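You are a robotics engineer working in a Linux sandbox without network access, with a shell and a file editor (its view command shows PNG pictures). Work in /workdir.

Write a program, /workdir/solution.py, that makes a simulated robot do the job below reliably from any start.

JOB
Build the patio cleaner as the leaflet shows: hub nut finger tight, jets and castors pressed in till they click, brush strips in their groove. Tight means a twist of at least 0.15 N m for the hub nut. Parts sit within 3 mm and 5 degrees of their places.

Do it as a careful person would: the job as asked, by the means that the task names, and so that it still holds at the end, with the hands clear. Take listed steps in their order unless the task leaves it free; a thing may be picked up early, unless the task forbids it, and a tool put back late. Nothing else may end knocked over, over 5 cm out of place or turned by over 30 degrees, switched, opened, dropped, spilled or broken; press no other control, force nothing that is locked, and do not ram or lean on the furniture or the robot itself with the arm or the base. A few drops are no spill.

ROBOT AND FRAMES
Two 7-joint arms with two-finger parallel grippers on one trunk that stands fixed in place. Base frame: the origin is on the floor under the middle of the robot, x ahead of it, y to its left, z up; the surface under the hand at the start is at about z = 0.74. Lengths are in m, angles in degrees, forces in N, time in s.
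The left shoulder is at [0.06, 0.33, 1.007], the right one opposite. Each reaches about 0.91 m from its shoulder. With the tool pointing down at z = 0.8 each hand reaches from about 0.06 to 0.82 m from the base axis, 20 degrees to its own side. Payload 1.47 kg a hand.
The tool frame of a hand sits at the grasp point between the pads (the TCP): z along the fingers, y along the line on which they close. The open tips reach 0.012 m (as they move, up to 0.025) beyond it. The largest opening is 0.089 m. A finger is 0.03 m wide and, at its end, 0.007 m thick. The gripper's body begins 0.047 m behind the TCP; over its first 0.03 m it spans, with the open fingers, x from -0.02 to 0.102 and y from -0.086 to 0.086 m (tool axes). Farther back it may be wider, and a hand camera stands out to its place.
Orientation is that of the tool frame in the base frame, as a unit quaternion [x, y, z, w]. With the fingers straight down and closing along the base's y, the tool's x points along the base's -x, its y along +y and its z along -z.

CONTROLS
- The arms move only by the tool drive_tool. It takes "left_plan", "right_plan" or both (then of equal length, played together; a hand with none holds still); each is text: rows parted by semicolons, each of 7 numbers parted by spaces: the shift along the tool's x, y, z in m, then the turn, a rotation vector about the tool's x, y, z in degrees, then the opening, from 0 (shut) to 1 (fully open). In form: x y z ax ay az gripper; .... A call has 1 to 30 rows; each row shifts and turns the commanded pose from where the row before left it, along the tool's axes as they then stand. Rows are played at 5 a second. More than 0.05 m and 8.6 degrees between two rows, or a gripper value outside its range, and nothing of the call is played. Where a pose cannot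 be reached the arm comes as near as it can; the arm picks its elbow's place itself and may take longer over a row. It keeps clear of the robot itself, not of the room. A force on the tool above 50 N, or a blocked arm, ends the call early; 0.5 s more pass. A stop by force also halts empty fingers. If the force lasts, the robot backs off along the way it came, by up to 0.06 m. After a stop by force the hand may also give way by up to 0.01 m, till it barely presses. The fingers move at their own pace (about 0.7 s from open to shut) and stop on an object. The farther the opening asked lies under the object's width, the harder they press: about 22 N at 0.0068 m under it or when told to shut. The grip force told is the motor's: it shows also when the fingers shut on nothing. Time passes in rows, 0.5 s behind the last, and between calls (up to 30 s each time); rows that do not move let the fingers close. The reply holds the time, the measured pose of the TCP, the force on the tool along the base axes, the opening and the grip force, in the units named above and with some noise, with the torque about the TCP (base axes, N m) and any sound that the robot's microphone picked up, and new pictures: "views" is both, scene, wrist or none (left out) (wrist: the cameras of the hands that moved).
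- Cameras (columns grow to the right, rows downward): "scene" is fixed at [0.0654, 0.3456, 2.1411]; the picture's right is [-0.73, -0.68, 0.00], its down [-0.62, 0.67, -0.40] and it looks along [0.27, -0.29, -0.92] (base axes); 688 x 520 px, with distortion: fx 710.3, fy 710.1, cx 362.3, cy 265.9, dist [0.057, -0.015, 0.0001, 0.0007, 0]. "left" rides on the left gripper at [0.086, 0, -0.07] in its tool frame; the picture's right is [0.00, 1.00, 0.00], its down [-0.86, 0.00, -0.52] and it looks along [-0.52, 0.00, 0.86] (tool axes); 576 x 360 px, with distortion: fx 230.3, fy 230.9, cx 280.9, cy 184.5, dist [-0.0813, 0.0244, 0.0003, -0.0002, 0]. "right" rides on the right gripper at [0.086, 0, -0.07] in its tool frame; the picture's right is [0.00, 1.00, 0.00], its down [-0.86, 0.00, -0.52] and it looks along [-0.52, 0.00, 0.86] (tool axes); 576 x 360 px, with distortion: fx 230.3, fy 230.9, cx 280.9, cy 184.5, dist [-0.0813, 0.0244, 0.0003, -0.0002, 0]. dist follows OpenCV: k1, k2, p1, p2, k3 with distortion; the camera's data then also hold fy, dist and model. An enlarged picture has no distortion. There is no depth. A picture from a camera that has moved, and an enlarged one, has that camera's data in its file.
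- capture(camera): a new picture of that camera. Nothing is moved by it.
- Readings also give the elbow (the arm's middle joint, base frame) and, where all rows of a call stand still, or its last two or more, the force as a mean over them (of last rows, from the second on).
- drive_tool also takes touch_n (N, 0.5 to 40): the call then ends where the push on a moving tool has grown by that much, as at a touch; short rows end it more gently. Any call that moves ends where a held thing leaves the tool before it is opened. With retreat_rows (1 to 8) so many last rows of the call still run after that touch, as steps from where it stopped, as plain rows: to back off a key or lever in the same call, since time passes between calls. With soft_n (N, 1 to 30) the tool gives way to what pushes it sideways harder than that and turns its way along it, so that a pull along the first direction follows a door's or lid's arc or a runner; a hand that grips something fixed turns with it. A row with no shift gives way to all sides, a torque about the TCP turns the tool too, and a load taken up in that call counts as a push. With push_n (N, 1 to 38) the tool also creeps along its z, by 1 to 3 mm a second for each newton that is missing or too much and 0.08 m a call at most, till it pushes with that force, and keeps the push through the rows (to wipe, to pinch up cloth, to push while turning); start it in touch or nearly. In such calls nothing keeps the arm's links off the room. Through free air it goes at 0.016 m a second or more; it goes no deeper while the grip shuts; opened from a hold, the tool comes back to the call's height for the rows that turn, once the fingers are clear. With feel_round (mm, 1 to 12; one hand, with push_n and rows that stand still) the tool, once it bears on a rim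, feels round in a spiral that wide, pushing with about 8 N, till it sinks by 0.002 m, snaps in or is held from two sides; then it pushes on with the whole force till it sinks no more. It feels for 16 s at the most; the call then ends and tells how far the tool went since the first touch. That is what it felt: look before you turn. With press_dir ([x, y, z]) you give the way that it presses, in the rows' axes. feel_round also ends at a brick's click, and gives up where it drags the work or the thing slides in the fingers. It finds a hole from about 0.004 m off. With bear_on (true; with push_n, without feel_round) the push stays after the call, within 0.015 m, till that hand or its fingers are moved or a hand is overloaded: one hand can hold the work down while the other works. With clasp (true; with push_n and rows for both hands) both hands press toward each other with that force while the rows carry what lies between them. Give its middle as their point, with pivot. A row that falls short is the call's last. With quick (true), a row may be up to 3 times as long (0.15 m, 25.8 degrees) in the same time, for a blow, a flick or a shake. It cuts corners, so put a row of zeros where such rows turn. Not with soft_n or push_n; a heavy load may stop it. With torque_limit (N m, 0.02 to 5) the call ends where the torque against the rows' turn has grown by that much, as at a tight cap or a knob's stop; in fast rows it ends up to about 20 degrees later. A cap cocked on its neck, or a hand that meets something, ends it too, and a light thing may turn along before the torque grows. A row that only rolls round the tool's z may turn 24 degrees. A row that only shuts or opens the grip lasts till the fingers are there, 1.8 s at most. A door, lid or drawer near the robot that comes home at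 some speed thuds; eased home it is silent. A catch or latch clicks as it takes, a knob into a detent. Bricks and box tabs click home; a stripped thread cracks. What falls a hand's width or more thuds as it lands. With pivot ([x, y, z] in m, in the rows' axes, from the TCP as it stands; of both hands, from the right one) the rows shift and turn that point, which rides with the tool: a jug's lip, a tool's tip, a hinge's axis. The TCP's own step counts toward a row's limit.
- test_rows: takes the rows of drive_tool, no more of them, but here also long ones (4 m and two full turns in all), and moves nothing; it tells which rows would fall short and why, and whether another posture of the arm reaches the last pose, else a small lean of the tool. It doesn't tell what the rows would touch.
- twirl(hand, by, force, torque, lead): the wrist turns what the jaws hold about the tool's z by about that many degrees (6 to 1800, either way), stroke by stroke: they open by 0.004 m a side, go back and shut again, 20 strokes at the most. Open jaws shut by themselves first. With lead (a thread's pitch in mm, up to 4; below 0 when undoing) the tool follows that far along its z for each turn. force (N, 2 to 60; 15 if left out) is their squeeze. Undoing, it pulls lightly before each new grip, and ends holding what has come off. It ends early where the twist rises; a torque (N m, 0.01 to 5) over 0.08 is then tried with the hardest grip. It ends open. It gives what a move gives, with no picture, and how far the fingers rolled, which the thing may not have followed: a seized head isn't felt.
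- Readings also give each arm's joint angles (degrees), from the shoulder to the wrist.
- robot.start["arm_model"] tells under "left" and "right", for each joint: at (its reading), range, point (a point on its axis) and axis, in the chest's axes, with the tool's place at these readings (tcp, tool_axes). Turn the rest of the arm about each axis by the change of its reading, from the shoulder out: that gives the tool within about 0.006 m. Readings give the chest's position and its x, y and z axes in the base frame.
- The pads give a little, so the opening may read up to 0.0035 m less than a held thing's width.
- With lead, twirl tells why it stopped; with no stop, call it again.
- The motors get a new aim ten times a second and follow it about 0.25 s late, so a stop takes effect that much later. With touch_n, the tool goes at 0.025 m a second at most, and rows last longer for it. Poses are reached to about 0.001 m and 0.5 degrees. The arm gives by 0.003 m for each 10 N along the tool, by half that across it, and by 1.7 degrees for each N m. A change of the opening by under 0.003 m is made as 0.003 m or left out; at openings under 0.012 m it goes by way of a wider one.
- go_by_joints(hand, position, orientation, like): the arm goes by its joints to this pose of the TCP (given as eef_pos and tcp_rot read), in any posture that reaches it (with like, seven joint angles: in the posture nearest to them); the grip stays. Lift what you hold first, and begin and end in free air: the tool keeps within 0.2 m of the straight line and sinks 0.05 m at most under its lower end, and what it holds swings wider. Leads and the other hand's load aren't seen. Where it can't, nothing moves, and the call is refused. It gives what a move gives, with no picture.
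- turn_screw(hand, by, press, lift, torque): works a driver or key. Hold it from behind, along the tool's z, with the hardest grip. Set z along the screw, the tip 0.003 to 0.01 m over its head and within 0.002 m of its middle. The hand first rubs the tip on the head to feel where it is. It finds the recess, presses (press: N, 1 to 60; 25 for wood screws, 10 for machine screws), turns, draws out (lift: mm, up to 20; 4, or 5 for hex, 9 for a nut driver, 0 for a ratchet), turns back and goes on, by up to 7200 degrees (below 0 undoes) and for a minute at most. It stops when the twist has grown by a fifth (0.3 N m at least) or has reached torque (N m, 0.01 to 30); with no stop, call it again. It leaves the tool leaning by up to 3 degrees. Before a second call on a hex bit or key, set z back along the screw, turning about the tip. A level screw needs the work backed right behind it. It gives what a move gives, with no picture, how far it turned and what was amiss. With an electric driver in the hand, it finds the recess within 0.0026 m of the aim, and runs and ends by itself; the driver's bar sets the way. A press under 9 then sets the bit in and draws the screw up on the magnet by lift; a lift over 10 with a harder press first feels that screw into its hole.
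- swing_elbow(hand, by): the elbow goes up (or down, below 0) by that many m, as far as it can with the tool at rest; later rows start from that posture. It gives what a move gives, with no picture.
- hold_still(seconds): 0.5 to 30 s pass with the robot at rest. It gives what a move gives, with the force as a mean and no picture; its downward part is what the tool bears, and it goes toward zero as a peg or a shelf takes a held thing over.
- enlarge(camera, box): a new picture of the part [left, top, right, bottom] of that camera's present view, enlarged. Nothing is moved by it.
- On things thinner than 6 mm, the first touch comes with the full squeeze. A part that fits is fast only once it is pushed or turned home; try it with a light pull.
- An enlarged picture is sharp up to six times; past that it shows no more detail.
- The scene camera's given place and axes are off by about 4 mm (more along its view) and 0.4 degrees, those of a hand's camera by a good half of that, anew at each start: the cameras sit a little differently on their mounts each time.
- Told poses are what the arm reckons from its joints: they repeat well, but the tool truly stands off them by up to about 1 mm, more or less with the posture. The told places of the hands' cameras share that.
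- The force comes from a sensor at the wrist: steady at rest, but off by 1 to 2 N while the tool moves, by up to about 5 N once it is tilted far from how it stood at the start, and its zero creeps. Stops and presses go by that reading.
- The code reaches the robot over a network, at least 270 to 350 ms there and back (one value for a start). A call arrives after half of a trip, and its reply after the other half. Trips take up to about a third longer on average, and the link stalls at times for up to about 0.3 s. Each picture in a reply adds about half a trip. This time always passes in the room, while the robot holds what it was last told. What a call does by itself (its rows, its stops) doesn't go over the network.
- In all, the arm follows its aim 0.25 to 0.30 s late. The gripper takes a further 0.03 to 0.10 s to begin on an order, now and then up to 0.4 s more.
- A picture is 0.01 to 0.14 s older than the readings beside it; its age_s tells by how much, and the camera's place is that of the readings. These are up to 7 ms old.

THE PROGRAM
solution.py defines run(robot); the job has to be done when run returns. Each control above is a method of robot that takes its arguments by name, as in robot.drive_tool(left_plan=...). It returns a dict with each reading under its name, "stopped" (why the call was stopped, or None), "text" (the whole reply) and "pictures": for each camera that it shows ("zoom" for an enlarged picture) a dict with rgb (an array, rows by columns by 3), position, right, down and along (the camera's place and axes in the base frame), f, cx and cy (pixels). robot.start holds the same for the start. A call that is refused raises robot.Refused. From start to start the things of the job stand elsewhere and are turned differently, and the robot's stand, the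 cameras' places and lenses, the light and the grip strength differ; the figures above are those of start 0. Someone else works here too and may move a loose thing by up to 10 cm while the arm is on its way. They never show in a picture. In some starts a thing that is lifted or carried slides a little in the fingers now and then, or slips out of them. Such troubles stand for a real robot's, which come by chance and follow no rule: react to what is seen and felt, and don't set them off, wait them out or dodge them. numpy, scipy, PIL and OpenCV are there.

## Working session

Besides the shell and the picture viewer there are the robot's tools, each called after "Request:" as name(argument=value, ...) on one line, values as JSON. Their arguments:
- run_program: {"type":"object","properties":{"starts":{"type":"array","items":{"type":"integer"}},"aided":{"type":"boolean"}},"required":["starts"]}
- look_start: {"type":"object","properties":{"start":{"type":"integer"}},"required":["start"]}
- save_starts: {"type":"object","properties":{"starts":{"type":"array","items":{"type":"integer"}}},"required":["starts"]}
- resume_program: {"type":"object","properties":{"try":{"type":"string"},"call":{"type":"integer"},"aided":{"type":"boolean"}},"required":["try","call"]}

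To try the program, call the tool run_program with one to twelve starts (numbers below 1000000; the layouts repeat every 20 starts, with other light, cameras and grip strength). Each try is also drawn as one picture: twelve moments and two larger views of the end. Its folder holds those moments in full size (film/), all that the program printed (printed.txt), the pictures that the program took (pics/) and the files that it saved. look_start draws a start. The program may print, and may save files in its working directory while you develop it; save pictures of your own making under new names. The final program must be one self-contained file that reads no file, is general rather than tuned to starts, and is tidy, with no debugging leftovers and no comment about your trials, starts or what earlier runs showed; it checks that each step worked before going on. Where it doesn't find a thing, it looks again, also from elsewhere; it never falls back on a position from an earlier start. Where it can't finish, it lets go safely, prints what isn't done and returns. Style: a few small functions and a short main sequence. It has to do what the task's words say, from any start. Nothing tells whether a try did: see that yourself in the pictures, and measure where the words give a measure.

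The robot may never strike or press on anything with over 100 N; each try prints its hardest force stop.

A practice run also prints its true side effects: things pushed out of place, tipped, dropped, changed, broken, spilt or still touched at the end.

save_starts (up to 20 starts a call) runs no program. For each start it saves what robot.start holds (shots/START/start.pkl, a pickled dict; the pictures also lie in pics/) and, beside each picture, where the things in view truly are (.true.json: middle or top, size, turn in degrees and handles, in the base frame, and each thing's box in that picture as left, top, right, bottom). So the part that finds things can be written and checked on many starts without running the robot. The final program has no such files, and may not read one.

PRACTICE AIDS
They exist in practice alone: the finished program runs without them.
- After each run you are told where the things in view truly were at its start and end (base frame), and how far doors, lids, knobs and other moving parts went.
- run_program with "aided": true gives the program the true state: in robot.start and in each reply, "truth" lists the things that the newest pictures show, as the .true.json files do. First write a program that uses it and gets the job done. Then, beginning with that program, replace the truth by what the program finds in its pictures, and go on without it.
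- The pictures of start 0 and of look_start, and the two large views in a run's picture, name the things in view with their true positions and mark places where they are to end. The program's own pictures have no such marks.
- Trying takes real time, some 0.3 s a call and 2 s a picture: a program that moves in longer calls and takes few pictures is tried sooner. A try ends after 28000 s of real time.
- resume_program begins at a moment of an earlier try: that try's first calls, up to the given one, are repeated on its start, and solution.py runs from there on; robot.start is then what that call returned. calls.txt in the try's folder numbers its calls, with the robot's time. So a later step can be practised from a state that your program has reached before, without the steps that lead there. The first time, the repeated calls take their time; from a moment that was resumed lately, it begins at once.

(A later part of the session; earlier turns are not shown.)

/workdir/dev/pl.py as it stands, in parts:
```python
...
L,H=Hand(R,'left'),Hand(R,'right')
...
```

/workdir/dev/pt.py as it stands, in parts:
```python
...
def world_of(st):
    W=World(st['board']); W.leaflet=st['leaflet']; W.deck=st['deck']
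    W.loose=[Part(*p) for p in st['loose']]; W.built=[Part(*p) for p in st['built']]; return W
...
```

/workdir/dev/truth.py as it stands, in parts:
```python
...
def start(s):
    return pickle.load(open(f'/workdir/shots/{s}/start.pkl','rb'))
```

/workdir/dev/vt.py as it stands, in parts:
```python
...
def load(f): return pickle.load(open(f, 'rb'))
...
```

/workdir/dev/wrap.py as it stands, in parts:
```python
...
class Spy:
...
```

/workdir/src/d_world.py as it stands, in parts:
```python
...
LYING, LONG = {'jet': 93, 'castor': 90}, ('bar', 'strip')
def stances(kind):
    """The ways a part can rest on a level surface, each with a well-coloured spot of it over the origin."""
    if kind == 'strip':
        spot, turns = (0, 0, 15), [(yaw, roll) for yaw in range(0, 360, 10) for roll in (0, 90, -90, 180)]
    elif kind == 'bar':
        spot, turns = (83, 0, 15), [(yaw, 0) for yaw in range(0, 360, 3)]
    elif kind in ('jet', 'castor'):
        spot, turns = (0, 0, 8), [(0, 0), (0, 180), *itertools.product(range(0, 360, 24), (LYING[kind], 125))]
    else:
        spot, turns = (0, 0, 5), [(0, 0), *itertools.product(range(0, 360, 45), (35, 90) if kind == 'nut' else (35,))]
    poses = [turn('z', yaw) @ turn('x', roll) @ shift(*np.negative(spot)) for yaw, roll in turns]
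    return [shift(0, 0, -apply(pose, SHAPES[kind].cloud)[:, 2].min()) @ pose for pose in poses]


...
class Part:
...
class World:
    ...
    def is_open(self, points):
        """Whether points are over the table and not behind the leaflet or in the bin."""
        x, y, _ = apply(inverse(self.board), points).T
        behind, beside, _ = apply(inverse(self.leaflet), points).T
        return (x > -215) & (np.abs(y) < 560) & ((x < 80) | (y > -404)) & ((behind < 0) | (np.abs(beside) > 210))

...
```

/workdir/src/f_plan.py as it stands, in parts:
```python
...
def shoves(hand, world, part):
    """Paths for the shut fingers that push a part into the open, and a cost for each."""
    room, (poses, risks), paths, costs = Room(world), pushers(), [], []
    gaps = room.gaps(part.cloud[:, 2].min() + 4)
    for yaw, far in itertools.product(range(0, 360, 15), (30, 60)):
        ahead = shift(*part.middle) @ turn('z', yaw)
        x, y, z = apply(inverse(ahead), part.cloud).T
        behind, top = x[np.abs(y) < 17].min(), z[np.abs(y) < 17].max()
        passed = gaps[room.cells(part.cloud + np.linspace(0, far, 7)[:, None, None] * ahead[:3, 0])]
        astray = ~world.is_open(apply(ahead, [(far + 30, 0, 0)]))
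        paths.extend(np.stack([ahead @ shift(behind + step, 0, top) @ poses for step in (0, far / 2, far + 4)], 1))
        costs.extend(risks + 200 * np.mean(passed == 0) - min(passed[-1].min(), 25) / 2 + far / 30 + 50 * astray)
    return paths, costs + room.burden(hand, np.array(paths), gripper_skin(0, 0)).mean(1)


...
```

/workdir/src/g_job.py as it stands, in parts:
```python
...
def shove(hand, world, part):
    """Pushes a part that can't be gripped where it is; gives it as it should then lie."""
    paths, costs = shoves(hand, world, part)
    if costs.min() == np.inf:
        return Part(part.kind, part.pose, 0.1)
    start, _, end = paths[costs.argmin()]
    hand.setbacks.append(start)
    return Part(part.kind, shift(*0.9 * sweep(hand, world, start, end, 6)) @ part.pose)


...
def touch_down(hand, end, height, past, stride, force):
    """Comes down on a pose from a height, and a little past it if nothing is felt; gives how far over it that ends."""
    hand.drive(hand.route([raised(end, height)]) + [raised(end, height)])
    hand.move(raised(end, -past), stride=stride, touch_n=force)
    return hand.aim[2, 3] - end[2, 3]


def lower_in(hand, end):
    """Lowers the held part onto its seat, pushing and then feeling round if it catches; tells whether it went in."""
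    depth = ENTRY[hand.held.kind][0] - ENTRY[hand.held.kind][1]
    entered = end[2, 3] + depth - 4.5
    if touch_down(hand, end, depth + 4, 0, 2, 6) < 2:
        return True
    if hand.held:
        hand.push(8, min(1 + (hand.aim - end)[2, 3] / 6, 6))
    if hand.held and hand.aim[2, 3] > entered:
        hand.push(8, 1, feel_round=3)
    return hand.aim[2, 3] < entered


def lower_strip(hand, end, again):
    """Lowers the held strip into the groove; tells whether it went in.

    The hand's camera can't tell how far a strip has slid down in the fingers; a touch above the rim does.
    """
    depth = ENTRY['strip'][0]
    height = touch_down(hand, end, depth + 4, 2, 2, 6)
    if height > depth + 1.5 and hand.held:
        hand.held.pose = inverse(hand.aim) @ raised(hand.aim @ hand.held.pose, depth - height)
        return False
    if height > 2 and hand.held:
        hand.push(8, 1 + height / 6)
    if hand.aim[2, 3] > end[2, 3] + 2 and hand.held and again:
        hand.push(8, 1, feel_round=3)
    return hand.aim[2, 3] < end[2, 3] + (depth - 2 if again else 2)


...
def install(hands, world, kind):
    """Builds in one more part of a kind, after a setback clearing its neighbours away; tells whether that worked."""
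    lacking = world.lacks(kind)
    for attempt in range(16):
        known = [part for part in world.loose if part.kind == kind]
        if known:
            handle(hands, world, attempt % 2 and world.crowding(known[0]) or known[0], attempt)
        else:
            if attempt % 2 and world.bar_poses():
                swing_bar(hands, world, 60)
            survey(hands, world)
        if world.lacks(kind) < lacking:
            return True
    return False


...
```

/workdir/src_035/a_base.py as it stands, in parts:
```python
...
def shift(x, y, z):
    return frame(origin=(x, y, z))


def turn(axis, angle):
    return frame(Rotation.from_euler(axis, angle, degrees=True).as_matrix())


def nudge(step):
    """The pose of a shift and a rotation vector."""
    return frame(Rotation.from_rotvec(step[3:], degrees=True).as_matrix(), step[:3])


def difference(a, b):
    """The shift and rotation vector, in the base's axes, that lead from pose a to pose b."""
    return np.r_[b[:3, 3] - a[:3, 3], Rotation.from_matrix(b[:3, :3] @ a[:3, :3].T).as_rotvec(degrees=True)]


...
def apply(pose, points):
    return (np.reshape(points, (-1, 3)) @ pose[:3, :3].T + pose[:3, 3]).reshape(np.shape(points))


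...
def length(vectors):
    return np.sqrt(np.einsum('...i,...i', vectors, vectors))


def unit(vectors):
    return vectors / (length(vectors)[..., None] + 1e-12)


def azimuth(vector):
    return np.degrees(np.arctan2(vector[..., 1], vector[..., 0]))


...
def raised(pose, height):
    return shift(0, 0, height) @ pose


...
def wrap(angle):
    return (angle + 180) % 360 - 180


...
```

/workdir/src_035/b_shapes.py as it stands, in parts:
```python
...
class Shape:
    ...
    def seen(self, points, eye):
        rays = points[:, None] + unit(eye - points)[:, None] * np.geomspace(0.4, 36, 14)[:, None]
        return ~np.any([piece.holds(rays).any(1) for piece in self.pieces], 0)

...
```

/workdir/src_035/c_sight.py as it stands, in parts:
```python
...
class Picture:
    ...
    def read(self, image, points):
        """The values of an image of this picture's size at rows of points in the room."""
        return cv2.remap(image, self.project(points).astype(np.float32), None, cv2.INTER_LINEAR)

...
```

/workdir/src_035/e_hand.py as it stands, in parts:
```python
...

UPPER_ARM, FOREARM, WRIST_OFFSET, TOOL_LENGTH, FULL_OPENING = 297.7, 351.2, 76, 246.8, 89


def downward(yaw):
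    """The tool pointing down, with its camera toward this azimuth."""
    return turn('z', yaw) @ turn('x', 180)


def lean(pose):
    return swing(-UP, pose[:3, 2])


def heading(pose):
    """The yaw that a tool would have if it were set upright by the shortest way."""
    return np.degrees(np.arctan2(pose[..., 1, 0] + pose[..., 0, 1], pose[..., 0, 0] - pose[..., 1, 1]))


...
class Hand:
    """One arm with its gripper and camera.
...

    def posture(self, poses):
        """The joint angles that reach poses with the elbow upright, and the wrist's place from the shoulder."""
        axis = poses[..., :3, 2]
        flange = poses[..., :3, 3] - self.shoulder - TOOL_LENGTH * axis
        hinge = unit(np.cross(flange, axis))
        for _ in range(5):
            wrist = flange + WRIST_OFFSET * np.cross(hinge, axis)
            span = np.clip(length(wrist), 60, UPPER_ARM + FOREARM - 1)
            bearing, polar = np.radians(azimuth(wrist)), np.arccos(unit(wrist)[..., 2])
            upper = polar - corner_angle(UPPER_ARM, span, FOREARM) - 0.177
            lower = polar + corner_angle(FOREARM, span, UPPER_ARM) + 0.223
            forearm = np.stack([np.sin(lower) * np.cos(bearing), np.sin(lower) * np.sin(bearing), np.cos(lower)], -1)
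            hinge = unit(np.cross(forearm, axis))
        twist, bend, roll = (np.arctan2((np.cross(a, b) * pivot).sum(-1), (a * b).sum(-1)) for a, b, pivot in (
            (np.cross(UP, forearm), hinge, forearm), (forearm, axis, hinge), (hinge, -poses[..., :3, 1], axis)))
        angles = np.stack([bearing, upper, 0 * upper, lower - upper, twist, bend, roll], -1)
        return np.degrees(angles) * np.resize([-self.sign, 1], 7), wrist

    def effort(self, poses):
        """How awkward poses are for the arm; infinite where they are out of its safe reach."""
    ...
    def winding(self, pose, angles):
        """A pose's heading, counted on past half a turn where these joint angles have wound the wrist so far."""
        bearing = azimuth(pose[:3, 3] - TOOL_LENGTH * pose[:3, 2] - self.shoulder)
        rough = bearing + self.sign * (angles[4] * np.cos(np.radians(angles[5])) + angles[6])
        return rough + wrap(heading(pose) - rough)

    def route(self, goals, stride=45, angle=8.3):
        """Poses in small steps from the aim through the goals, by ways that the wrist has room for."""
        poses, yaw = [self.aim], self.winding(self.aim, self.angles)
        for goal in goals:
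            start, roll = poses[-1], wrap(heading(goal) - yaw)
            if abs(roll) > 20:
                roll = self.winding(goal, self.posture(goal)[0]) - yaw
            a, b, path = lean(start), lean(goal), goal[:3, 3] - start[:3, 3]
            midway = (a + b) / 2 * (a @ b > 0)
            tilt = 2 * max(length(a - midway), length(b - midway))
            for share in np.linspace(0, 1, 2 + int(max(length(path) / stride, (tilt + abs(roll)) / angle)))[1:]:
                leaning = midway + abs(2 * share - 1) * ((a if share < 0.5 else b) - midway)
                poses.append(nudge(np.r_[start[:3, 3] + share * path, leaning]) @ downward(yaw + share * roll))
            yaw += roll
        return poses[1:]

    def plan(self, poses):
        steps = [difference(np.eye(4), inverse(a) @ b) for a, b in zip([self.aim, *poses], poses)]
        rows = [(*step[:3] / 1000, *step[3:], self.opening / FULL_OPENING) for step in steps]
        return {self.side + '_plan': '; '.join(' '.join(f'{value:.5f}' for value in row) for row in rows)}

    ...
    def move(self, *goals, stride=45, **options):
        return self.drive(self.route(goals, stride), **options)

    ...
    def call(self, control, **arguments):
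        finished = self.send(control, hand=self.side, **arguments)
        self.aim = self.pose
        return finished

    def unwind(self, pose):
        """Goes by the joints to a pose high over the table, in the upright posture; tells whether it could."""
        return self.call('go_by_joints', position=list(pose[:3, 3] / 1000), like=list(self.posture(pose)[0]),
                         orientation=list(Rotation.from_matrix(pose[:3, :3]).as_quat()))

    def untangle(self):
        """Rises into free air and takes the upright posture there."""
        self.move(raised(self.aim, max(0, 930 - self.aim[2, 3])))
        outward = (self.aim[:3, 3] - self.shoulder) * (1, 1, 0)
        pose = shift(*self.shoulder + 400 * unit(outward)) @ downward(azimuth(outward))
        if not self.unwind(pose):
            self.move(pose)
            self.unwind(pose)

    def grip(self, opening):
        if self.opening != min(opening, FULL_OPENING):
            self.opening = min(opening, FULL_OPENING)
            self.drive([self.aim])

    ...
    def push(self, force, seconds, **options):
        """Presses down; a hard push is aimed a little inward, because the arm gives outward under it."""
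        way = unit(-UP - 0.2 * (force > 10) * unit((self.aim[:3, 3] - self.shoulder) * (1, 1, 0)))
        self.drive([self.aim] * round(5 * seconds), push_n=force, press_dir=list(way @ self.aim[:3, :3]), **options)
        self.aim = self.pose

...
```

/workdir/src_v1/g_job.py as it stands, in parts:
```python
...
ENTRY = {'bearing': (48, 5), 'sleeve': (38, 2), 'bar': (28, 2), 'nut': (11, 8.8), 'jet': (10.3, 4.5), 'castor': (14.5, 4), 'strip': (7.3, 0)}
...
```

```bash
cd /workdir; sed -n 180,190p runs/039_start81/log.txt | cut -c1-250; echo; grep -n -B4 -A3 REFUSED runs/034_start74/log.txt | cut -c1-230 | head -50; for r in 033_start40 034_start58 039_start88 039_start92; do echo $r; grep -B1 REFUSED runs/$r/log.txt | cut -c1-220; done
```

```text
1348.1 swing_bar z126 #526 [3s] SWUNG 60 bar [443  -2 788] err [-0.8 -1.3  0. ] tilt 1/0 yaw 146.7/-34.0
1420.1 scan z135 #551 [23s] str(544,258)0.61 cas(604,-178)0.58 str(300,270)0.51 str(467,260)0.49 str(378,250)0.49
1432.9 inspect z137 #555 [2s] castor [ 600 -181  753] err [-0.4 -1.1 -0.4] tilt 90/90 yaw -64.2/-64.0 q0.53
1432.9 choose_way z137 #556 [2s] c23.2 r [ 592 -191  775] lean 42 cam+38 roll 6 w26+6 in hand [-10.    0.   21.9]
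1439.8 follow_deck z138 #558 [3s] True deck [443  -2 779] err [-0.4 -1.3  0.2] tilt 0/0 yaw -0.1/-90.0
1453.3    #564 r  {'touch_n': 4} [ 593.1 -190.5  775.3] w31.6 F [ 1.  -2.  -0.1] q [  55   34  -46  126  113   40 -101] []
1456.0 pick z139 #566 [0s] ok w26.0 fit q0.65 d [ 0.5 -0.1  0.  -0.1  0.1 -0. ]
1461.2    #567 r  {} [394.5  19.7 881.9] w25.6 F [ 1.6 -1.4 -0.1] q [  74   19   -1  129  100  -41 -176] ['right hand out of reach, approached as far as the arm can: row 21 (row 21: joint 7 at its end (1 is at the shoulder); short by 0.005 m and 2.0 
1463.3    #568 r  {} [392.9  18.5 904.4] w25.6 F [ 1.7 -1.2  0.1] q [  17   29   62  129   88  -64 -176] ['right hand out of reach, approached as far as the arm can: row 2 (row 2: joint 7 at its end (1 is at the shoulder); short by 0.026 m and 1.0 de
1463.3    REFUSED go_by_joints it found no way there; nothing moved
1467.8    REFUSED go_by_joints it found no way there; nothing moved

126- 978.5 inspect z94 #368 [2s] castor [ 536 -300  763] err [-1.4 -0.7 -1.2] tilt 90/90 yaw -32.6/-31.0 q0.50
127- 978.5 choose_way z94 #369 [2s] c22.5 r [ 524 -306  785] lean 42 cam-38 roll -120 w26+6 in hand [10.   0.  21.9]
128- 992.7    #375 r  {'touch_n': 4} [ 524.5 -304.8  786. ] w32.0 F [0.1 0.1 0.2] q [-77  47  76 147  50 -12  46] []
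129- 995.4 pick z95 #377 [0s] ok w26.0 fit q0.64 d [-0.8  1.1  0.4  0.1 -0.1  1.5]
130:1002.7    REFUSED go_by_joints it found no way there; nothing moved
131:1006.5    REFUSED go_by_joints it found no way there; nothing moved
132-1006.5 travel z95 #381 [0s] SHORT r [362 -28 839] lean 50 cam+50 roll -53 miss [ 0.5  0.3 90.4  0.2 -0.2  0. ] q [ 25  26  57 129  99 -75 -38]
133-1006.5 measure_held z96 #382 [0s] castor [384 -32 918] err [-1.7 -0.9 -0.7] tilt 2/1 yaw 66.4/145.0 q0.75 slide [ 0.3  0.6 -0.8  0.6 -0.7  1.4]
134-1006.5 follow_deck z97 #383 [0s] True deck [493  50 779] err [-0.6 -0.2 -0.2] tilt 0/0 yaw -8.1/-98.0
135-1010.4    #384 r  {} [385.8 128.5 871.5] w26.0 F [ 0.5  0.3 -0.4] q [ 44  51  47  99  84 -78 -51] ['right hand out of reach, approached as far as the arm can: row 6 (row 6: the arm would meet the other arm; short by 0.03 m and
136-1012.4    #385 r  {} [385.  128.8 911.1] w26.0 F [ 0.1  0.2 -0.4] q [ 76  36   4  96 112 -56 -62] ['right hand out of reach, approached as far as the arm can: row 2 (row 2: the arm would meet the other arm; short by 0.018 m an
137:1012.4    REFUSED go_by_joints it found no way there; nothing moved
138-1014.0    #386 r  {} [385.1 128.7 910.7] w26.0 F [ 0.3  0.2 -0.4] q [ 75  36   4  96 112 -56 -62] ['right hand out of reach, approached as far as the arm can: row 2 (row 2: the arm would meet the other arm; short by 0.029 m an
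139-1015.0    #387 r  {} [385.1 128.7 910.7] w26.0 F [ 0.4  0.3 -0.3] q [ 75  36   4  96 112 -56 -62] ['right hand out of reach, approached as far as the arm can: row 1 (row 1: the arm would meet the other arm; short by 0.019 m an
140:1015.0    REFUSED go_by_joints it found no way there; nothing moved
141-1015.0 travel z97 #387 [0s] SHORT r [389 157 838] lean 51 cam+51 roll -48 miss [ -3.7 -28.1  73.    0.2   0.1  -2.3] q [ 75  36   4  96 112 -56 -62]
142-1015.0 measure_held z98 #388 [0s] castor [407 129 900] err [-1.7 -1.7  0.1] tilt 0/1 yaw 79.8/158.0 q0.77 slide [ 0.1  0.2  0.  -0.2  0.2 -0.5]
143-1015.0 follow_deck z99 #389 [0s] True deck [493  49 778] err [-0.5 -0.5 -0.8] tilt 0/0 yaw -8.0/-98.0
144:1023.8    REFUSED go_by_joints it found no way there; nothing moved
145:1027.5    REFUSED go_by_joints it found no way there; nothing moved
146-1027.5 travel z99 #393 [0s] SHORT r [381 -55 837] lean 51 cam+51 roll 42 miss [ 0.2  0.4 92.7 -0.1  0.1  0. ] q [  28    8  -21  140 -100  -52   41]
147-1027.5 measure_held z100 #394 [0s] castor [385 -32 920] err [-0.1 -1.2 -0.2] tilt 0/1 yaw 156.9/-125.0 q0.77 slide [ 0.4  0.   0.1 -0.1  0.2 -0.1]
148-1027.5 follow_deck z101 #395 [0s] True deck [494  50 778] err [-0.5 -0.3 -1.1] tilt 0/0 yaw -8.0/-98.0
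149-1034.3    #396 r  {} [364.4 -29.7 868.1] w26.0 F [ 0.5  0.1 -0.6] q [ -46  -80   78  136 -104  -46  175] ["right hand out of reach, approached as far as the arm can: row 20 (row 20: the arm would meet the robot's body; short b
150:1035.7    REFUSED go_by_joints it found no way there; nothing moved
151-1037.2    #398 r  {} [364.1 -30.1 928.5] w26.0 F [ 0.3 -0.2 -0.6] q [ -48  -81   69  131 -110  -54  175] ["right hand out of reach, approached as far as the arm can: row 2 (row 2: the arm would meet the robot's body; short by 
152:1038.3    REFUSED go_by_joints it found no way there; nothing moved
153-1038.3 travel z101 #399 [0s] SHORT r [362 -28 837] lean 50 cam+50 roll -53 miss [ 1.9 -2.1 92.9 -1.6  5.   8.9] q [ -48  -81   69  131 -110  -54  175]
154-1038.3 measure_held z102 #400 [0s] castor [385 -31 917] err [-1.7 -1.4 -0.2] tilt 6/5 yaw 75.9/154.0 q0.75 slide [-0.2  0.  -0.2  0.  -0.4  0. ]
155-1038.3 follow_deck z103 #401 [0s] True deck [494  50 779] err [-0.4 -0.3  0.1] tilt 0/0 yaw -8.1/-98.0
156-1041.3    #402 r  {} [364.6 -28.4 929.3] w26.0 F [ 0.6  0.  -0.2] q [ -48  -81   69  131 -110  -54  175] ["right hand out of reach, approached as far as the arm can: row 2 (row 2: the arm would meet the robot's body; short by 
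157:1042.3    REFUSED go_by_joints it found no way there; nothing moved
158-1043.8    #404 r  {} [364.5 -28.7 930.1] w26.0 F [ 0.2  0.1 -0.3] q [ -48  -81   69  131 -110  -54  175] ["right hand out of reach, approached as far as the arm can: row 2 (row 2: the arm would meet the robot's body; short by 
159:1044.9    REFUSED go_by_joints it found no way there; nothing moved
160-1044.9 travel z103 #405 [0s] SHORT r [389 157 838] lean 51 cam+51 roll -49 miss [ -24.4 -185.4   92.3   -2.2    5.1   -6.1] q [ -48  -81   69  131 -110  -54  175]
161-1044.9 measure_held z104 #406 [0s] castor [386 -30 917] err [-2.1 -1.1  0.4] tilt 6/5 yaw 75.9/154.0 q0.76 slide [-0.1 -0.   0.1 -0.  -0.1 -0.1]
162-1044.9 follow_deck z105 #407 [0s] True deck [494  50 779] err [-0.4 -0.2  0.1] tilt 0/0 yaw -8.1/-98.0
163:1054.6    REFUSED go_by_joints it found no way there; nothing moved
164:1058.3    REFUSED go_by_joints it found no way there; nothing moved
165-1058.3 travel z105 #411 [0s] SHORT r [387 -55 838] lean 51 cam+51 roll 57 miss [ 0.  -0.  92.1  0.2 -0.3  0.1] q [-122  -29  124  127 -100  -78   35]
166-1058.3 measure_held z106 #412 [0s] castor [385 -32 919] err [ 0.7 -1.1  0.3] tilt 1/1 yaw 172.0/-110.0 q0.76 slide [ 0.2 -0.  -0.   0.   0.3  0. ]
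167-1058.3 follow_deck z107 #413 [0s] True deck [494  50 778] err [-0.4 -0.4 -0.9] tilt 0/0 yaw -8.1/-98.0
033_start40
 851.6 pick z79 #311 [0s] ok w42.3 fit q0.63 d [-0.8  0.5 -0.2 -0.   0.   0.5]
 860.7    REFUSED go_by_joints it found no way there; nothing moved
 864.9    REFUSED go_by_joints it found no way there; nothing moved
034_start58
 846.2 pick z81 #304 [0s] ok w17.0 fit q0.63 d [ 0.1  1.8 -0.2  0.  -0.   0.4]
 854.1    REFUSED go_by_joints it found no way there; nothing moved
 857.9    REFUSED go_by_joints it found no way there; nothing moved
--
 857.9 follow_deck z83 #310 [0s] True deck [492 -99 780] err [-1.1  1.   0.6] tilt 0/0 yaw -0.8/-91.0
 863.6    REFUSED go_by_joints it found no way there; nothing moved
 867.5    REFUSED go_by_joints it found no way there; nothing moved
039_start88
1418.1 pick z128 #547 [0s] ok w25.5 fit q0.58 d [ 0.9  0.4 -0.  -0.2  0.1  0.8]
1426.0    REFUSED go_by_joints it found no way there; nothing moved
039_start92
1515.8 pick z143 #607 [0s] ok w25.7 fit q0.60 d [ 0.6  0.2  0.  -0.1  0.1  0. ]
1523.2    REFUSED go_by_joints it found no way there; nothing moved
```

```bash
cd /workdir; cp -r src src_039; python3 - <<'E'
import re
p='src/e_hand.py'; s=open(p).read()
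s=s.replace('''UPPER_ARM, FOREARM, WRIST_OFFSET, TOOL_LENGTH, FULL_OPENING = 297.7, 351.2, 76, 246.8, 89
''','''UPPER_ARM, FOREARM, WRIST_OFFSET, TOOL_LENGTH, FULL_OPENING = 297.7, 351.2, 76, 246.8, 89
LINKS = [(0, 0), (0, 0), (52.5, 293), (-77.5, 342.5), (0, 0), (-WRIST_OFFSET, TOOL_LENGTH), (0, 0)]
''')
s=s.replace('''    def posture(self, poses):
''','''    def pose_at(self, angles):
        """The tool's pose at these joint angles."""
        pose = shift(*self.shoulder)
        for axis, angle, (across, along) in zip('zyzyzyz', angles * np.resize([-self.sign, 1], 7), LINKS):
            pose = pose @ turn(axis, angle) @ shift(across, 0, along)
        return pose @ turn('z', 180)

    def posture(self, poses):
''')
old=s[s.index('    def route(self'):s.index('    def plan(self')]
new='''    def leg(self, start, goal, yaw, roll, stride, angle):
        """Poses in small steps from one to another, more upright midway where the wrist would come near straight."""
        a, b, path = lean(start), lean(goal), goal[:3, 3] - start[:3, 3]
        for midway in np.outer((0.5, 0.25, 0), (a + b) * (a @ b > 0)):
            tilt = 2 * max(length(a - midway), length(b - midway))
            shares = np.linspace(0, 1, 2 + int(max(length(path) / stride, (tilt + abs(roll)) / angle)))
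            leanings = [midway + abs(2 * share - 1) * ((a if share < 0.5 else b) - midway) for share in shares]
            poses = [nudge(np.r_[start[:3, 3] + share * path, leaning]) @ downward(yaw + share * roll)
                     for share, leaning in zip(shares, leanings)]
            bends = self.posture(np.array(poses))[0][:, 5]
            if bends.min() > min(30, bends[0] - 2, bends[-1] - 2):
                break
        return poses[1:]

    def route(self, goals, stride=45, angle=8.3):
        """Poses in small steps from the aim through the goals, by ways that the wrist has room for."""
        poses, yaw = [self.aim], self.winding(self.aim, self.angles)
        for goal in goals:
            roll = wrap(heading(goal) - yaw)
            if abs(roll) > 20:
                roll = self.winding(goal, self.posture(goal)[0]) - yaw
            poses += self.leg(poses[-1], goal, yaw, roll, stride, angle)
            yaw += roll
        return poses[1:]

'''
s=s.replace(old,new)
old=s[s.index('    def unwind(self'):s.index('    def untangle(self')]
new='''    def take_angles(self, angles):
        """Goes by the joints to these angles, if they keep the tool high over the table; tells whether it did."""
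        pose = self.pose_at(angles)
        return pose[2, 3] > 920 and self.call('go_by_joints', position=list(pose[:3, 3] / 1000), like=list(angles),
                                              orientation=list(Rotation.from_matrix(pose[:3, :3]).as_quat()))

    def unwind(self, pose):
        """Goes to a pose in the upright posture, in several legs if one would swing wide; tells whether it could."""
        return any(all(map(self.take_angles, np.linspace(self.angles, self.posture(pose)[0], legs + 1)[1:]))
                   for legs in (1, 4))

'''
s=s.replace(old,new)
open(p,'w').write(s)

p='src/g_job.py'; s=open(p).read()
old=s[s.index('def lower_in('):s.index('def lower_strip(')]
new='''def lower_in(hand, end):
    """Lowers the held part onto its seat, pushing and then feeling round if it catches; tells whether it went in.

    The bar's ends give way under a jet, so a jet has to sink by that much more.
    """
    depth, give = ENTRY[hand.held.kind][0] - ENTRY[hand.held.kind][1], 4 * (hand.held.kind == 'jet')
    entered = end[2, 3] + depth - 4.5 - give
    if touch_down(hand, end, depth + 4, give, 2, 6) < 2 - give:
        return True
    if hand.held:
        hand.push(8, np.clip(1 + (hand.aim - end)[2, 3] / 6, 1, 6))
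    if hand.held and hand.aim[2, 3] > entered:
        hand.push(8, 1, feel_round=3)
    return hand.aim[2, 3] < entered


'''
s=s.replace(old,new)
open(p,'w').write(s)
E
cat dev/mk.sh; head -40 dev/pt.py; grep -n "SLOPE" src/*.py | head -3
```

```text
#!/bin/bash
# usage: mk.sh lib exp  -> solution.py
cat "$@" > /workdir/solution.py; python3 -m py_compile /workdir/solution.py
"""planner test on surveyed worlds"""
exec(open('/workdir/dev/pl.py').read())
from multiprocessing import Pool
L.other,H.other=H,L
class FR:
    Refused=ValueError
Hand.can_reach=lambda s,*g: True
def take_turn(h,w): pass
def world_of(st):
    W=World(st['board']); W.leaflet=st['leaflet']; W.deck=st['deck']
    W.loose=[Part(*p) for p in st['loose']]; W.built=[Part(*p) for p in st['built']]; return W
def ts(h, T): return '%s lean%.0f/%+.0f roll%.0f' % (h.side[0], angle_between(T[:3, 2], -UP), np.degrees(np.arcsin(T[2, 0])), wrap(heading(T) - azimuth(T[:3, 3] - h.shoulder)))
def surveyed(d):
    name=os.path.basename(d); fs=sorted(glob.glob(d+'/tile*.pkl'))[:9]
    cache='/workdir/dev/cache_%s.pkl'%name
    if not os.path.exists(cache):
        st=load(fs[-1]); W=World(st['deck']); W.leaflet=st['leaflet']
        for f in fs: W.add(find_parts([zp(name,int(f[-7:-4]))],W,list(STANCES)))
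        pickle.dump(dict(deck=W.deck,board=W.board,leaflet=W.leaflet,loose=[(p.kind,p.pose,p.quality) for p in W.loose],built=[]),open(cache,'wb'))
    W=world_of(load(cache)); T=[t for f in fs for t in load(d+'/z'+f[-7:])['truth'] or []]
    if os.path.exists(d+'/leaflet.pkl'): W.leaflet=load(d+'/leaflet.pkl')
    dk=[t for t in T if 'deck' in t['name']]
    if dk: W.lay_out(shift(*np.array(dk[0]['centre'][:2])*1000,BOARD)@turn('z',azimuth(W.deck[:3,0])))
    for p in W.loose:
        c=apply(p.pose,MID[p.kind]); m=[t for t in T if p.kind in t['name'] and length(np.array(t['centre'])*1000-c)<15]
        if not m: continue
        t=m[0]; ax=p.pose[:3,2]; want=t['tilt']
        if abs(want-angle_between(ax,UP))>90 and p.kind not in LYING: want=180-want
        p.pose=shift(*np.array(t['centre'])*1000-c)@about(c,rotation(unit(swing(UP,ax))*(want-angle_between(ax,UP))))@p.pose
    return W
def simulate(W,verbose=True):
    out=[]; tmax=0
    for kind in COUNTS:
        for _ in range(COUNTS[kind]):
            s=''
            for attempt in range(5):
                known=[p for p in W.loose if p.kind==kind]
                if not known: s+='MISSING'; break
                p=known[0]; W.loose.remove(p); t0=time.process_time(); way=choose_way((L,H),W,p,attempt); tmax=max(tmax,time.process_time()-t0)
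                if not way:
src/b_shapes.py:86:    place = SLOPE @ shift(x, y, 0) @ turn('z', yaw) @ turn('y', 90)
src/b_shapes.py:90:SLOPE = turn('y', -63)
src/b_shapes.py:91:LEAFLET_PRINT = Shape(4, face(0, 34, 0, SLOPE @ shift(47.5, -102, 0)),
```

```bash
cd /workdir; export OMP_NUM_THREADS=1; cat dev/pl.py | head -30; cat > dev/t_fl.py <<'E'
exec(open('/workdir/dev/pt.py').read().split("if __name__")[0])
np.set_printoptions(precision=0,suppress=True,linewidth=200)
for p in (H.rest, shift(500,-100,1000)@downward(30)):
    print(difference(p,H.pose_at(H.posture(p)[0])), difference(L.rest,L.pose_at(L.posture(L.rest)[0])))
for q in ([3,44,92,96,136,-87,-139],[25,26,57,129,99,-75,-38],[75,36,4,96,112,-56,-62],[-48,-81,69,131,-110,-54,175],[-122,-29,124,127,-100,-78,35],[17,29,62,129,88,-64,-176],[127,-47,-118,133,38,-10,-73]):
    q=np.array(q,float); T=H.pose_at(q); outward=(T[:3,3]-H.shoulder)*(1,1,0); pose=shift(*H.shoulder+400*unit(outward))@downward(azimuth(outward))
    print(q,H.posture(pose)[0],[H.pose_at(a)[:3,3] for a in np.linspace(q,H.posture(pose)[0],5)])
E
python3 dev/t_fl.py
```

```text
exec(open('/workdir/dev/vt.py').read())
for f in sorted(glob.glob('/workdir/src/[e-g]_*.py')): exec(compile(open(f).read(), f, 'exec'))
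class R: start=load('/workdir/shots/15/start.pkl')
L,H=Hand(R,'left'),Hand(R,'right')
def FK(h,q):
    s=-h.sign
    return shift(*h.shoulder)@turn('z',s*q[0])@turn('y',q[1])@turn('z',s*q[2])@shift(52.5,0,293)@turn('y',q[3])@shift(-77.5,0,342.5)@turn('z',s*q[4])@turn('y',q[5])@shift(-76,0,246.8)@turn('z',s*q[6]+180)
[ 0. -0. -0. -0. -0.  0.] [ 0.  0. -0.  0. -0.  0.]
[ 0.  0. -0.  0. -0.  0.] [ 0.  0. -0.  0. -0.  0.]
[   3.   44.   92.   96.  136.  -87. -139.] [ 58. -15.  -0. 126.  -0.  69.  -0.] [array([ 272.,    7., 1010.]), array([ 379.,  166., 1003.]), array([ 340.,  277., 1071.]), array([ 260.,  226., 1045.]), array([ 273.,    9., 1007.])]
[ 25.  26.  57. 129.  99. -75. -38.] [ 44. -15.  -0. 126.  -0.  69.  -0.] [array([367., -30., 934.]), array([419., 107., 960.]), array([393., 176., 997.]), array([ 355.,  120., 1000.]), array([ 346.,  -51., 1007.])]
[ 75.  36.   4.  96. 112. -56. -62.] [ 55. -15.  -0. 126.  -0.  69.   0.] [array([386., 128., 914.]), array([ 417.,  239., 1009.]), array([ 360.,  269., 1062.]), array([ 299.,  184., 1041.]), array([ 292.,   -4., 1007.])]
[ -48.  -81.   69.  131. -110.  -54.  175.] [ 45. -15.  -0. 126.  -0.  69.  -0.] [array([363., -28., 928.]), array([ 335.,  115., 1197.]), array([ 377.,   22., 1351.]), array([ 450.,  -55., 1216.]), array([ 343.,  -48., 1007.])]
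[-122.  -29.  124.  127. -100.  -78.   35.] [ 40. -15.  -0. 126.  -0.  69.   0.] [array([385., -55., 927.]), array([ 519.,    8., 1009.]), array([ 569.,  -20., 1144.]), array([ 529.,  -78., 1118.]), array([ 365.,  -72., 1007.])]
[  17.   29.   62.  129.   88.  -64. -176.] [ 46. -15.  -0. 126.  -0.  69.  -0.] [array([393.,  20., 910.]), array([411., 138., 941.]), array([375., 181., 973.]), array([341., 117., 984.]), array([ 336.,  -40., 1007.])]
[ 127.  -47. -118.  133.   38.  -10.  -73.] [ 10. -15.  -0. 126.  -0.  69.   0.] [array([ 598., -239.,  777.]), array([ 627., -241.,  990.]), array([ 576., -234., 1099.]), array([ 516., -229., 1080.]), array([ 454., -264., 1007.])]
```

```bash
cd /workdir; export OMP_NUM_THREADS=1; python3 - <<'E'
p='src/e_hand.py'; s=open(p).read()
old=s[s.index('    def untangle(self'):s.index('    def grip(self')]
new='''    def untangle(self):
        """Rises into free air and takes the upright posture in front of the shoulder."""
        self.move(raised(self.aim, max(0, 950 - self.aim[2, 3])))
        pose = shift(*self.shoulder + (380, 0, 0)) @ downward(0)
        if not self.unwind(pose):
            self.move(pose)
            self.unwind(pose)

'''
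s=s.replace(old,new); open(p,'w').write(s)
E
cat > dev/t_fl.py <<'E'
exec(open('/workdir/dev/pt.py').read().split("if __name__")[0])
np.set_printoptions(precision=0,suppress=True,linewidth=200)
def lp(h,p,slant,cam,roll):
    # pose with the lean about the tool's y
    best=None
    for yaw in range(-180,180):
        T=shift(*p)@downward(yaw)@turn('y',cam)
        for T in (T,shift(*p)@downward(yaw)@turn('y',-cam)):
            e=abs(wrap(wrap(heading(T)-azimuth(T[:3,3]-h.shoulder))-roll))+abs(np.degrees(np.arcsin(T[2,0]))-cam)
            if best is None or e<best[0]: best=e,T
    return best[1]
for q,g in (([55,34,-46,126,113,40,-101],((324,95,838),49,-49,119)),([-77,47,76,147,50,-12,46],((362,-28,839),50,50,-53))):
    q=np.array(q,float); H.angles=q; H.aim=H.pose_at(q); goal=lp(H,*g)
    print(H.posture(H.aim)[0],H.posture(goal)[0],H.effort(H.aim),H.effort(goal))
    r=np.array(H.route([raised(H.aim,100),raised(goal,40),goal])); a=H.posture(r)[0]
    print(a[:,4]);print(a[:,5]);print(a[:,6])
E
python3 dev/t_fl.py
```

```text
[  13.   25.    0.  124.  111.   21. -113.] [ 74.  16.   0. 129. -72.  51. -47.] 8.55253119260712 7.282244881861308
[104.  96.  86.  80.  73.  63.  52.  41.  32.  24.  17.  12.   9.   6.   4.   2.   1.   0.  -1.  -4.  -8. -13. -18. -23. -29. -36. -42. -47. -52. -57. -60. -63. -66. -68. -72.]
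[20. 19. 19. 18. 16. 15. 15. 16. 18. 20. 23. 26. 29. 33. 37. 40. 44. 48. 48. 45. 42. 39. 37. 35. 34. 34. 35. 36. 38. 40. 43. 46. 49. 53. 51.]
[-106.  -97.  -87.  -85.  -82.  -77.  -70.  -64.  -58.  -55.  -53.  -52.  -52.  -53.  -55.  -57.  -60.  -62.  -64.  -65.  -65.  -64.  -63.  -61.  -59.  -57.  -55.  -53.  -51.  -50.  -50.  -50.  -51.
  -53.  -47.]
[ -3.  13.   0. 141. 102.  30.  17.] [ 62.   3.   0. 146. -82.  47. 139.] 6.0005852099728925 9.13619070731948
[ 95.  87.  78.  73.  66.  57.  48.  38.  29.  21.  15.  10.   6.   3.   1.  -2.  -5. -10. -16. -24. -32. -41. -50. -58. -64. -69. -73. -76. -82.]
[29. 29. 30. 27. 24. 23. 22. 23. 25. 27. 30. 34. 37. 41. 45. 45. 41. 37. 34. 31. 30. 30. 30. 32. 35. 39. 44. 48. 47.]
[ 26.  35.  44.  47.  52.  57.  63.  70.  75.  80.  83.  85.  86.  86.  86.  85.  87.  89.  92.  97. 102. 108. 114. 120. 124. 127. 129. 131. 139.]
```

```bash
cd /workdir; cat > dev/x_tangle.py <<'E'

def run(robot):
    robot = Spy(robot)
    left, right = Hand(robot, 'left'), Hand(robot, 'right'); left.other, right.other = right, left
    print(left.unwind(left.rest), right.unwind(right.rest))
    for hand, s in ((right, 1), (left, 1)):
      for q in ([3,44,92,96,136,-87,-139],[25,26,57,129,99,-75,-38],[75,30,4,96,112,-56,-62],[-48,-81,69,131,-110,-54,170],[-122,-29,124,127,-100,-78,35],[17,22,62,129,88,-64,-170],[127,-27,-118,113,38,-30,-73]):
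        q = np.array(q, float); hand.unwind(shift(*hand.shoulder + (380, 0, 30)) @ downward(0))
        ok = []
        for a in np.linspace(hand.angles, q, 6)[1:]:
            pose = hand.pose_at(a)
            ok.append(hand.call('go_by_joints', position=list(pose[:3, 3] / 1000), like=list(a), orientation=list(Rotation.from_matrix(pose[:3, :3]).as_quat())))
        before, t0 = hand.angles.round(), robot.t
        hand.untangle()
        print(hand.side, np.int8(ok), before, '->', hand.angles.round(), hand.pose[:3, 3].round(), '%.0fs' % (robot.t - t0))
      hand.unwind(hand.rest)
E
dev/mk.sh src/[a-g]_*.py dev/wrap.py dev/x_tangle.py
```

```text
(no output)
```

Request:
run_program(starts=[0])

```text
start 0: the program ran to its end; ended at 229 s after 116 calls; force stops 0; side effects: none; picture: runs/040_start0/film.png
truly, at the start (base frame, m): ball bearing middle [0.372, -0.223, 0.755], turned -14.0 degrees; nylon sleeve middle [0.566, -0.342, 0.755], turned -17.0 degrees; spray bar middle [0.487, -0.333, 0.758], turned 108.0 degrees; brush strip middle [0.388, 0.204, 0.766], turned 104.0 degrees; brush strip middle [0.469, 0.266, 0.766], turned 75.0 degrees; brush strip middle [0.557, 0.19, 0.766], turned -90.0 degrees; brush strip middle [0.656, 0.255, 0.766], turned 122.0 degrees; hub nut middle [0.402, -0.397, 0.757], turned 25.0 degrees; water jet middle [0.669, -0.203, 0.759], turned 21.0 degrees; water jet middle [0.409, -0.335, 0.759], turned -157.0 degrees; ball castor middle [0.551, -0.21, 0.764], turned 177.0 degrees; ball castor middle [0.664, -0.285, 0.764], turned -65.0 degrees; ball castor middle [0.568, -0.396, 0.764], turned -39.0 degrees; ball castor middle [0.692, -0.42, 0.753], turned -32.0 degrees; cleaner deck middle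 [0.545, -0.05, 0.779], turned -90.0 degrees; cleaner job board middle [0.525, -0.05, 0.754], turned -90.0 degrees
truly, at the end (base frame, m): ball bearing middle [0.372, -0.223, 0.755], turned -14.0 degrees; nylon sleeve middle [0.566, -0.342, 0.755], turned -17.0 degrees; spray bar middle [0.487, -0.333, 0.758], turned 108.0 degrees; brush strip middle [0.388, 0.204, 0.766], turned 104.0 degrees; brush strip middle [0.469, 0.266, 0.766], turned 75.0 degrees; brush strip middle [0.557, 0.19, 0.766], turned -90.0 degrees; brush strip middle [0.656, 0.255, 0.766], turned 122.0 degrees; hub nut middle [0.402, -0.397, 0.757], turned 25.0 degrees; water jet middle [0.669, -0.203, 0.759], turned 21.0 degrees; water jet middle [0.409, -0.335, 0.759], turned -157.0 degrees; ball castor middle [0.551, -0.21, 0.764], turned 177.0 degrees; ball castor middle [0.664, -0.285, 0.764], turned -65.0 degrees; ball castor middle [0.568, -0.396, 0.764], turned -39.0 degrees; ball castor middle [0.692, -0.42, 0.753], turned -32.0 degrees
True True
right [1 1 1 1 1] [   3.   41.   89.   96.  139.  -85. -142.] -> [ -1. -18.   0. 129.   0.  70.  -0.] [ 440. -331. 1006.] 6s
right [1 1 1 1 1] [ 26.  25.  55. 129. 100. -74. -38.] -> [ -1. -19.   1. 129.   0.  69.  -0.] [ 440. -330. 1007.] 5s
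right [1 1 1 1 1] [ 73.  30.   6.  96. 111. -57. -62.] -> [  0. -19.   0. 129.  -0.  69.   0.] [ 440. -331. 1006.] 5s
right [1 1 1 1 1] [ -48.  -81.   69.  131. -110.  -54.  170.] -> [ -0. -19.   0. 129.   0.  69.   0.] [ 440. -329. 1007.] 6s
right [1 1 1 1 1] [-119.  -31.  121.  127.  -98.  -80.   35.] -> [ -0. -18.   0. 129.   0.  69.   0.] [ 440. -330. 1007.] 6s
right [1 1 1 1 1] [  18.   21.   60.  129.   89.  -63. -170.] -> [ -0. -19.   0. 129.   0.  69.  -0.] [ 440. -330. 1007.] 5s
right [1 1 1 1 1] [ 127.  -27. -118.  113.   38.  -30.  -73.] -> [  0. -19.   0. 129.   0.  69.  -0.] [ 440. -330. 1006.] 5s
left [1 1 1 1 1] [   3.   42.   90.   96.  138.  -85. -141.] -> [ -0. -19.   0. 129.   0.  69.  -0.] [ 440.  330. 1007.] 6s
left [1 1 1 1 1] [ 26.  25.  55. 130. 100. -74. -38.] -> [ -0. -19.   0. 129.   0.  69.  -0.] [ 440.  331. 1007.] 5s
left [1 1 1 1 1] [ 73.  30.   7.  96. 111. -57. -61.] -> [  0. -19.  -0. 129.  -0.  69.   0.] [ 439.  330. 1007.] 5s
left [1 1 1 1 1] [ -48.  -81.   69.  131. -110.  -54.  170.] -> [ -1. -19.   1. 129.   0.  70.  -0.] [ 440.  330. 1007.] 6s
left [1 1 1 1 1] [-119.  -31.  120.  127.  -99.  -80.   35.] -> [ -0. -19.   0. 129.   0.  69.  -0.] [ 440.  330. 1007.] 5s
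left [1 1 1 1 1] [  19.   20.   60.  129.   89.  -62. -170.] -> [ -0. -19.   0. 129.   0.  69.  -0.] [ 440.  331. 1007.] 6s
left [1 1 1 1 1] [ 127.  -27. -118.  113.   38.  -30.  -72.] -> [ -0. -19.   0. 129.  -0.  69.   0.] [ 440.  330. 1007.] 5s
```

```bash
cd /workdir; export OMP_NUM_THREADS=1; grep -n -E "shove|inspect|choose_way" runs/039_start92/log.txt | grep -B2 -A2 -E "shove" | cut -c1-170 | head -50; cat dev/v3.py
```

```text
65: 596.8 inspect z60 #192 [1s] jet [ 550 -290  759] err [-1.4  0.4  0.3] tilt 93/93 yaw 13.9/17.0 q0.71
66: 596.8 choose_way z60 #192 [1s] NONE
69: 610.7 shove z60 #197 [1s] jet from [ 549.2 -288.2  759.4] by [  0.  -30.6   0. ] q1.0
70: 621.1 inspect z62 #202 [1s] jet [ 549 -312  759] err [-0.5 -0.2  0.5] tilt 93/93 yaw 20.8/21.0 q0.70
71: 621.1 choose_way z62 #202 [1s] NONE
74: 636.2 shove z62 #207 [1s] jet from [ 548.  -310.8  759.5] by [ 7.9 29.6  0. ] q1.0
75: 647.5 inspect z64 #212 [1s] NONE for jet [ 556. -281.  760.] q1.00
77: 668.7 inspect z68 #220 [1s] jet [ 550 -310  759] err [-0.8  0.2  0.1] tilt 93/93 yaw 23.6/24.0 q0.72
78: 668.7 choose_way z68 #220 [1s] NONE
81: 683.7 shove z68 #225 [1s] jet from [ 549.6 -308.4  759.2] by [ 7.9 29.6  0. ] q1.0
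82: 694.5 inspect z70 #230 [1s] jet [ 549 -302  759] err [-1.  -0.3 -0.1] tilt 93/93 yaw 30.0/32.0 q0.67
83: 694.5 choose_way z70 #230 [2s] NONE
86: 709.2 shove z70 #235 [1s] jet from [ 548.3 -301.   759. ] by [  0.  -30.6   0. ] q1.0
87: 719.6 inspect z72 #240 [1s] jet [ 552 -326  759] err [-0.5  0.4  0.3] tilt 93/93 yaw 24.8/27.0 q0.66
88: 719.6 choose_way z72 #240 [1s] NONE
91: 734.1 shove z72 #245 [1s] jet from [ 550.9 -324.3  759.4] by [ 0.  30.6  0. ] q1.0
92: 744.9 inspect z74 #250 [1s] jet [ 551 -304  759] err [-0.7  0.1 -0.1] tilt 93/93 yaw -0.3/1.0 q0.71
93: 744.9 choose_way z74 #251 [1s] c47.2 r [ 561 -305  778] lean 3 cam+0 roll -3 w24+10 in hand [-10.    5.6  19.4] RELAY r [ 290 -267  779] lean 3 cam+0 roll 105
"""first survey of runs: best detections per kind against truth"""
exec(open('/workdir/dev/pt.py').read().split("if __name__")[0])
KINDS=sys.argv[2].split(',') if len(sys.argv)>2 else list(STANCES)
def one(d):
    cv2.setNumThreads(1); name=os.path.basename(d); fs=sorted(glob.glob(d+'/tile*.pkl'))[:9]; st=load(fs[-1]); W=world_of(st); W.loose=[]; allp=[]; T=[]; t0=time.time()
    for f in fs:
        p=zp(name,int(f[-7:-4])); r=find_parts([p],W,KINDS); W.add(r); allp+=r; T+=p.truth
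    def good(x):
        c=apply(x.pose,MID[x.kind]); return [t for t in T if x.kind in t['name'] and length(np.array(t['centre'])*1000-c)<12]
    out=[]
    for k in KINDS:
        mine=[x for x in W.loose if x.kind==k]; false=[x.quality for x in allp if x.kind==k and not good(x)]
        out.append(k[:3]+' '+','.join(('%.2f'%x.quality)[1:]+('!FALSE' if not good(x) else '!t%.0f/%d'%(angle_between(x.pose[:3,2],UP),good(x)[0]['tilt']) if abs(angle_between(x.pose[:3,2],UP)-good(x)[0]['tilt'])>20 else '') for x in mine)+('!MISS' if len(mine)<COUNTS[k] else '')+(' (f%s)'%('%.2f'%max(false))[1:] if false else ''))
    return '%s [%.0fs] '%(name,time.time()-t0)+' | '.join(out)
with Pool(2) as P:
    for r in P.imap(one,sorted(sum([glob.glob('/workdir/runs/'+g) for g in sys.argv[1].split(',')],[]))): print(r,flush=True)
```

```bash
cd /workdir; export OMP_NUM_THREADS=1; python3 - <<'E'
p='src/f_plan.py'; s=open(p).read()
s=s.replace('''        astray = ~world.is_open(apply(ahead, [(far + 30, 0, 0)]))
''','''        astray = 50 * ~world.is_open(apply(ahead, [(far + 30, 0, 0)]))
        astray += 10 * sum(length(apply(ahead, (far, 0, 0)) - snag) < 22 for snag in world.snags)
''').replace("far / 30 + 50 * astray)","far / 30 + astray)")
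s=s.replace('''    """Paths for the shut fingers that push a part into the open, and a cost for each."""''','''    """Paths for the shut fingers that push a part into the open, not back to a snag, and a cost for each."""''')
open(p,'w').write(s)
p='src/g_job.py'; s=open(p).read()
s=s.replace('''    hand.setbacks.append(start)
    return Part(part.kind, shift(*0.9''','''    hand.setbacks.append(start)
    world.snags.append(part.middle)
    return Part(part.kind, shift(*0.9''').replace("for attempt in range(16):","for attempt in range(24):")
open(p,'w').write(s)
p='src/d_world.py'; s=open(p).read()
s=s.replace('''    elif kind in ('jet', 'castor'):
        spot, turns = (0, 0, 8), [(0, 0), (0, 180), *itertools.product(range(0, 360, 24), (LYING[kind], 125))]
''','''    elif kind in LYING:
        tilts = (65, 93, 125) if kind == 'jet' else (90, 125)
        spot, turns = (0, 0, 8), [(0, 0), (0, 180), *itertools.product(range(0, 360, 24), tilts)]
''')
open(p,'w').write(s)
E
cat > dev/t_sh.py <<'E'
exec(open('/workdir/dev/pt.py').read().split("if __name__")[0])
np.set_printoptions(precision=0,suppress=True,linewidth=200)
sn=[]
for k in (59,61,69,71):
    st=load('/workdir/runs/039_start92/insp%03d.pkl'%k); W=world_of(st); p=Part('jet',st['found'])
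    W.loose=[q for q in W.loose if length(q.place-p.place)>20]; W.snags=list(sn)
    paths,c=shoves(H,W,p); o=np.argsort(c); seen=[]
    for i in o[:400]:
        d=tuple((paths[i][2]-paths[i][0])[:2,3].round())
        if d not in [s[0] for s in seen] and c[i]<np.inf: seen.append((d,round(c[i],1)))
    print(p.middle,[(tuple(map(int,d)),float(c)) for d,c in seen[:6]]); sn.append(p.middle)
E
python3 dev/t_sh.py; python3 dev/v3.py '039_start8*' jet
```

```text
[ 550. -292.  759.] [((0, -34), 20.2), ((0, 34), 20.2), ((0, 64), 21.2), ((0, -64), 21.2), ((-9, -33), 71.7), ((-9, 33), 73.4)]
[ 549. -314.  759.] [((9, 33), 29.9), ((0, -34), 35.3), ((0, -64), 36.3), ((0, 64), 36.3), ((0, 34), 45.4), ((-9, -33), 85.5)]
[ 550. -304.  759.] []
[ 552. -327.  759.] [((0, -34), 3.0), ((0, -64), 3.9), ((0, 64), 4.0), ((17, 62), 6.7), ((0, 34), 33.0), ((9, 33), 39.0)]
039_start80 [1s] jet .57,.46
039_start81 [1s] jet .53,.47
039_start83 [0s] jet .62,.46
039_start84 [1s] jet .58,.44
039_start85 [1s] jet .48,.48
039_start88 [1s] jet .56,.45
```

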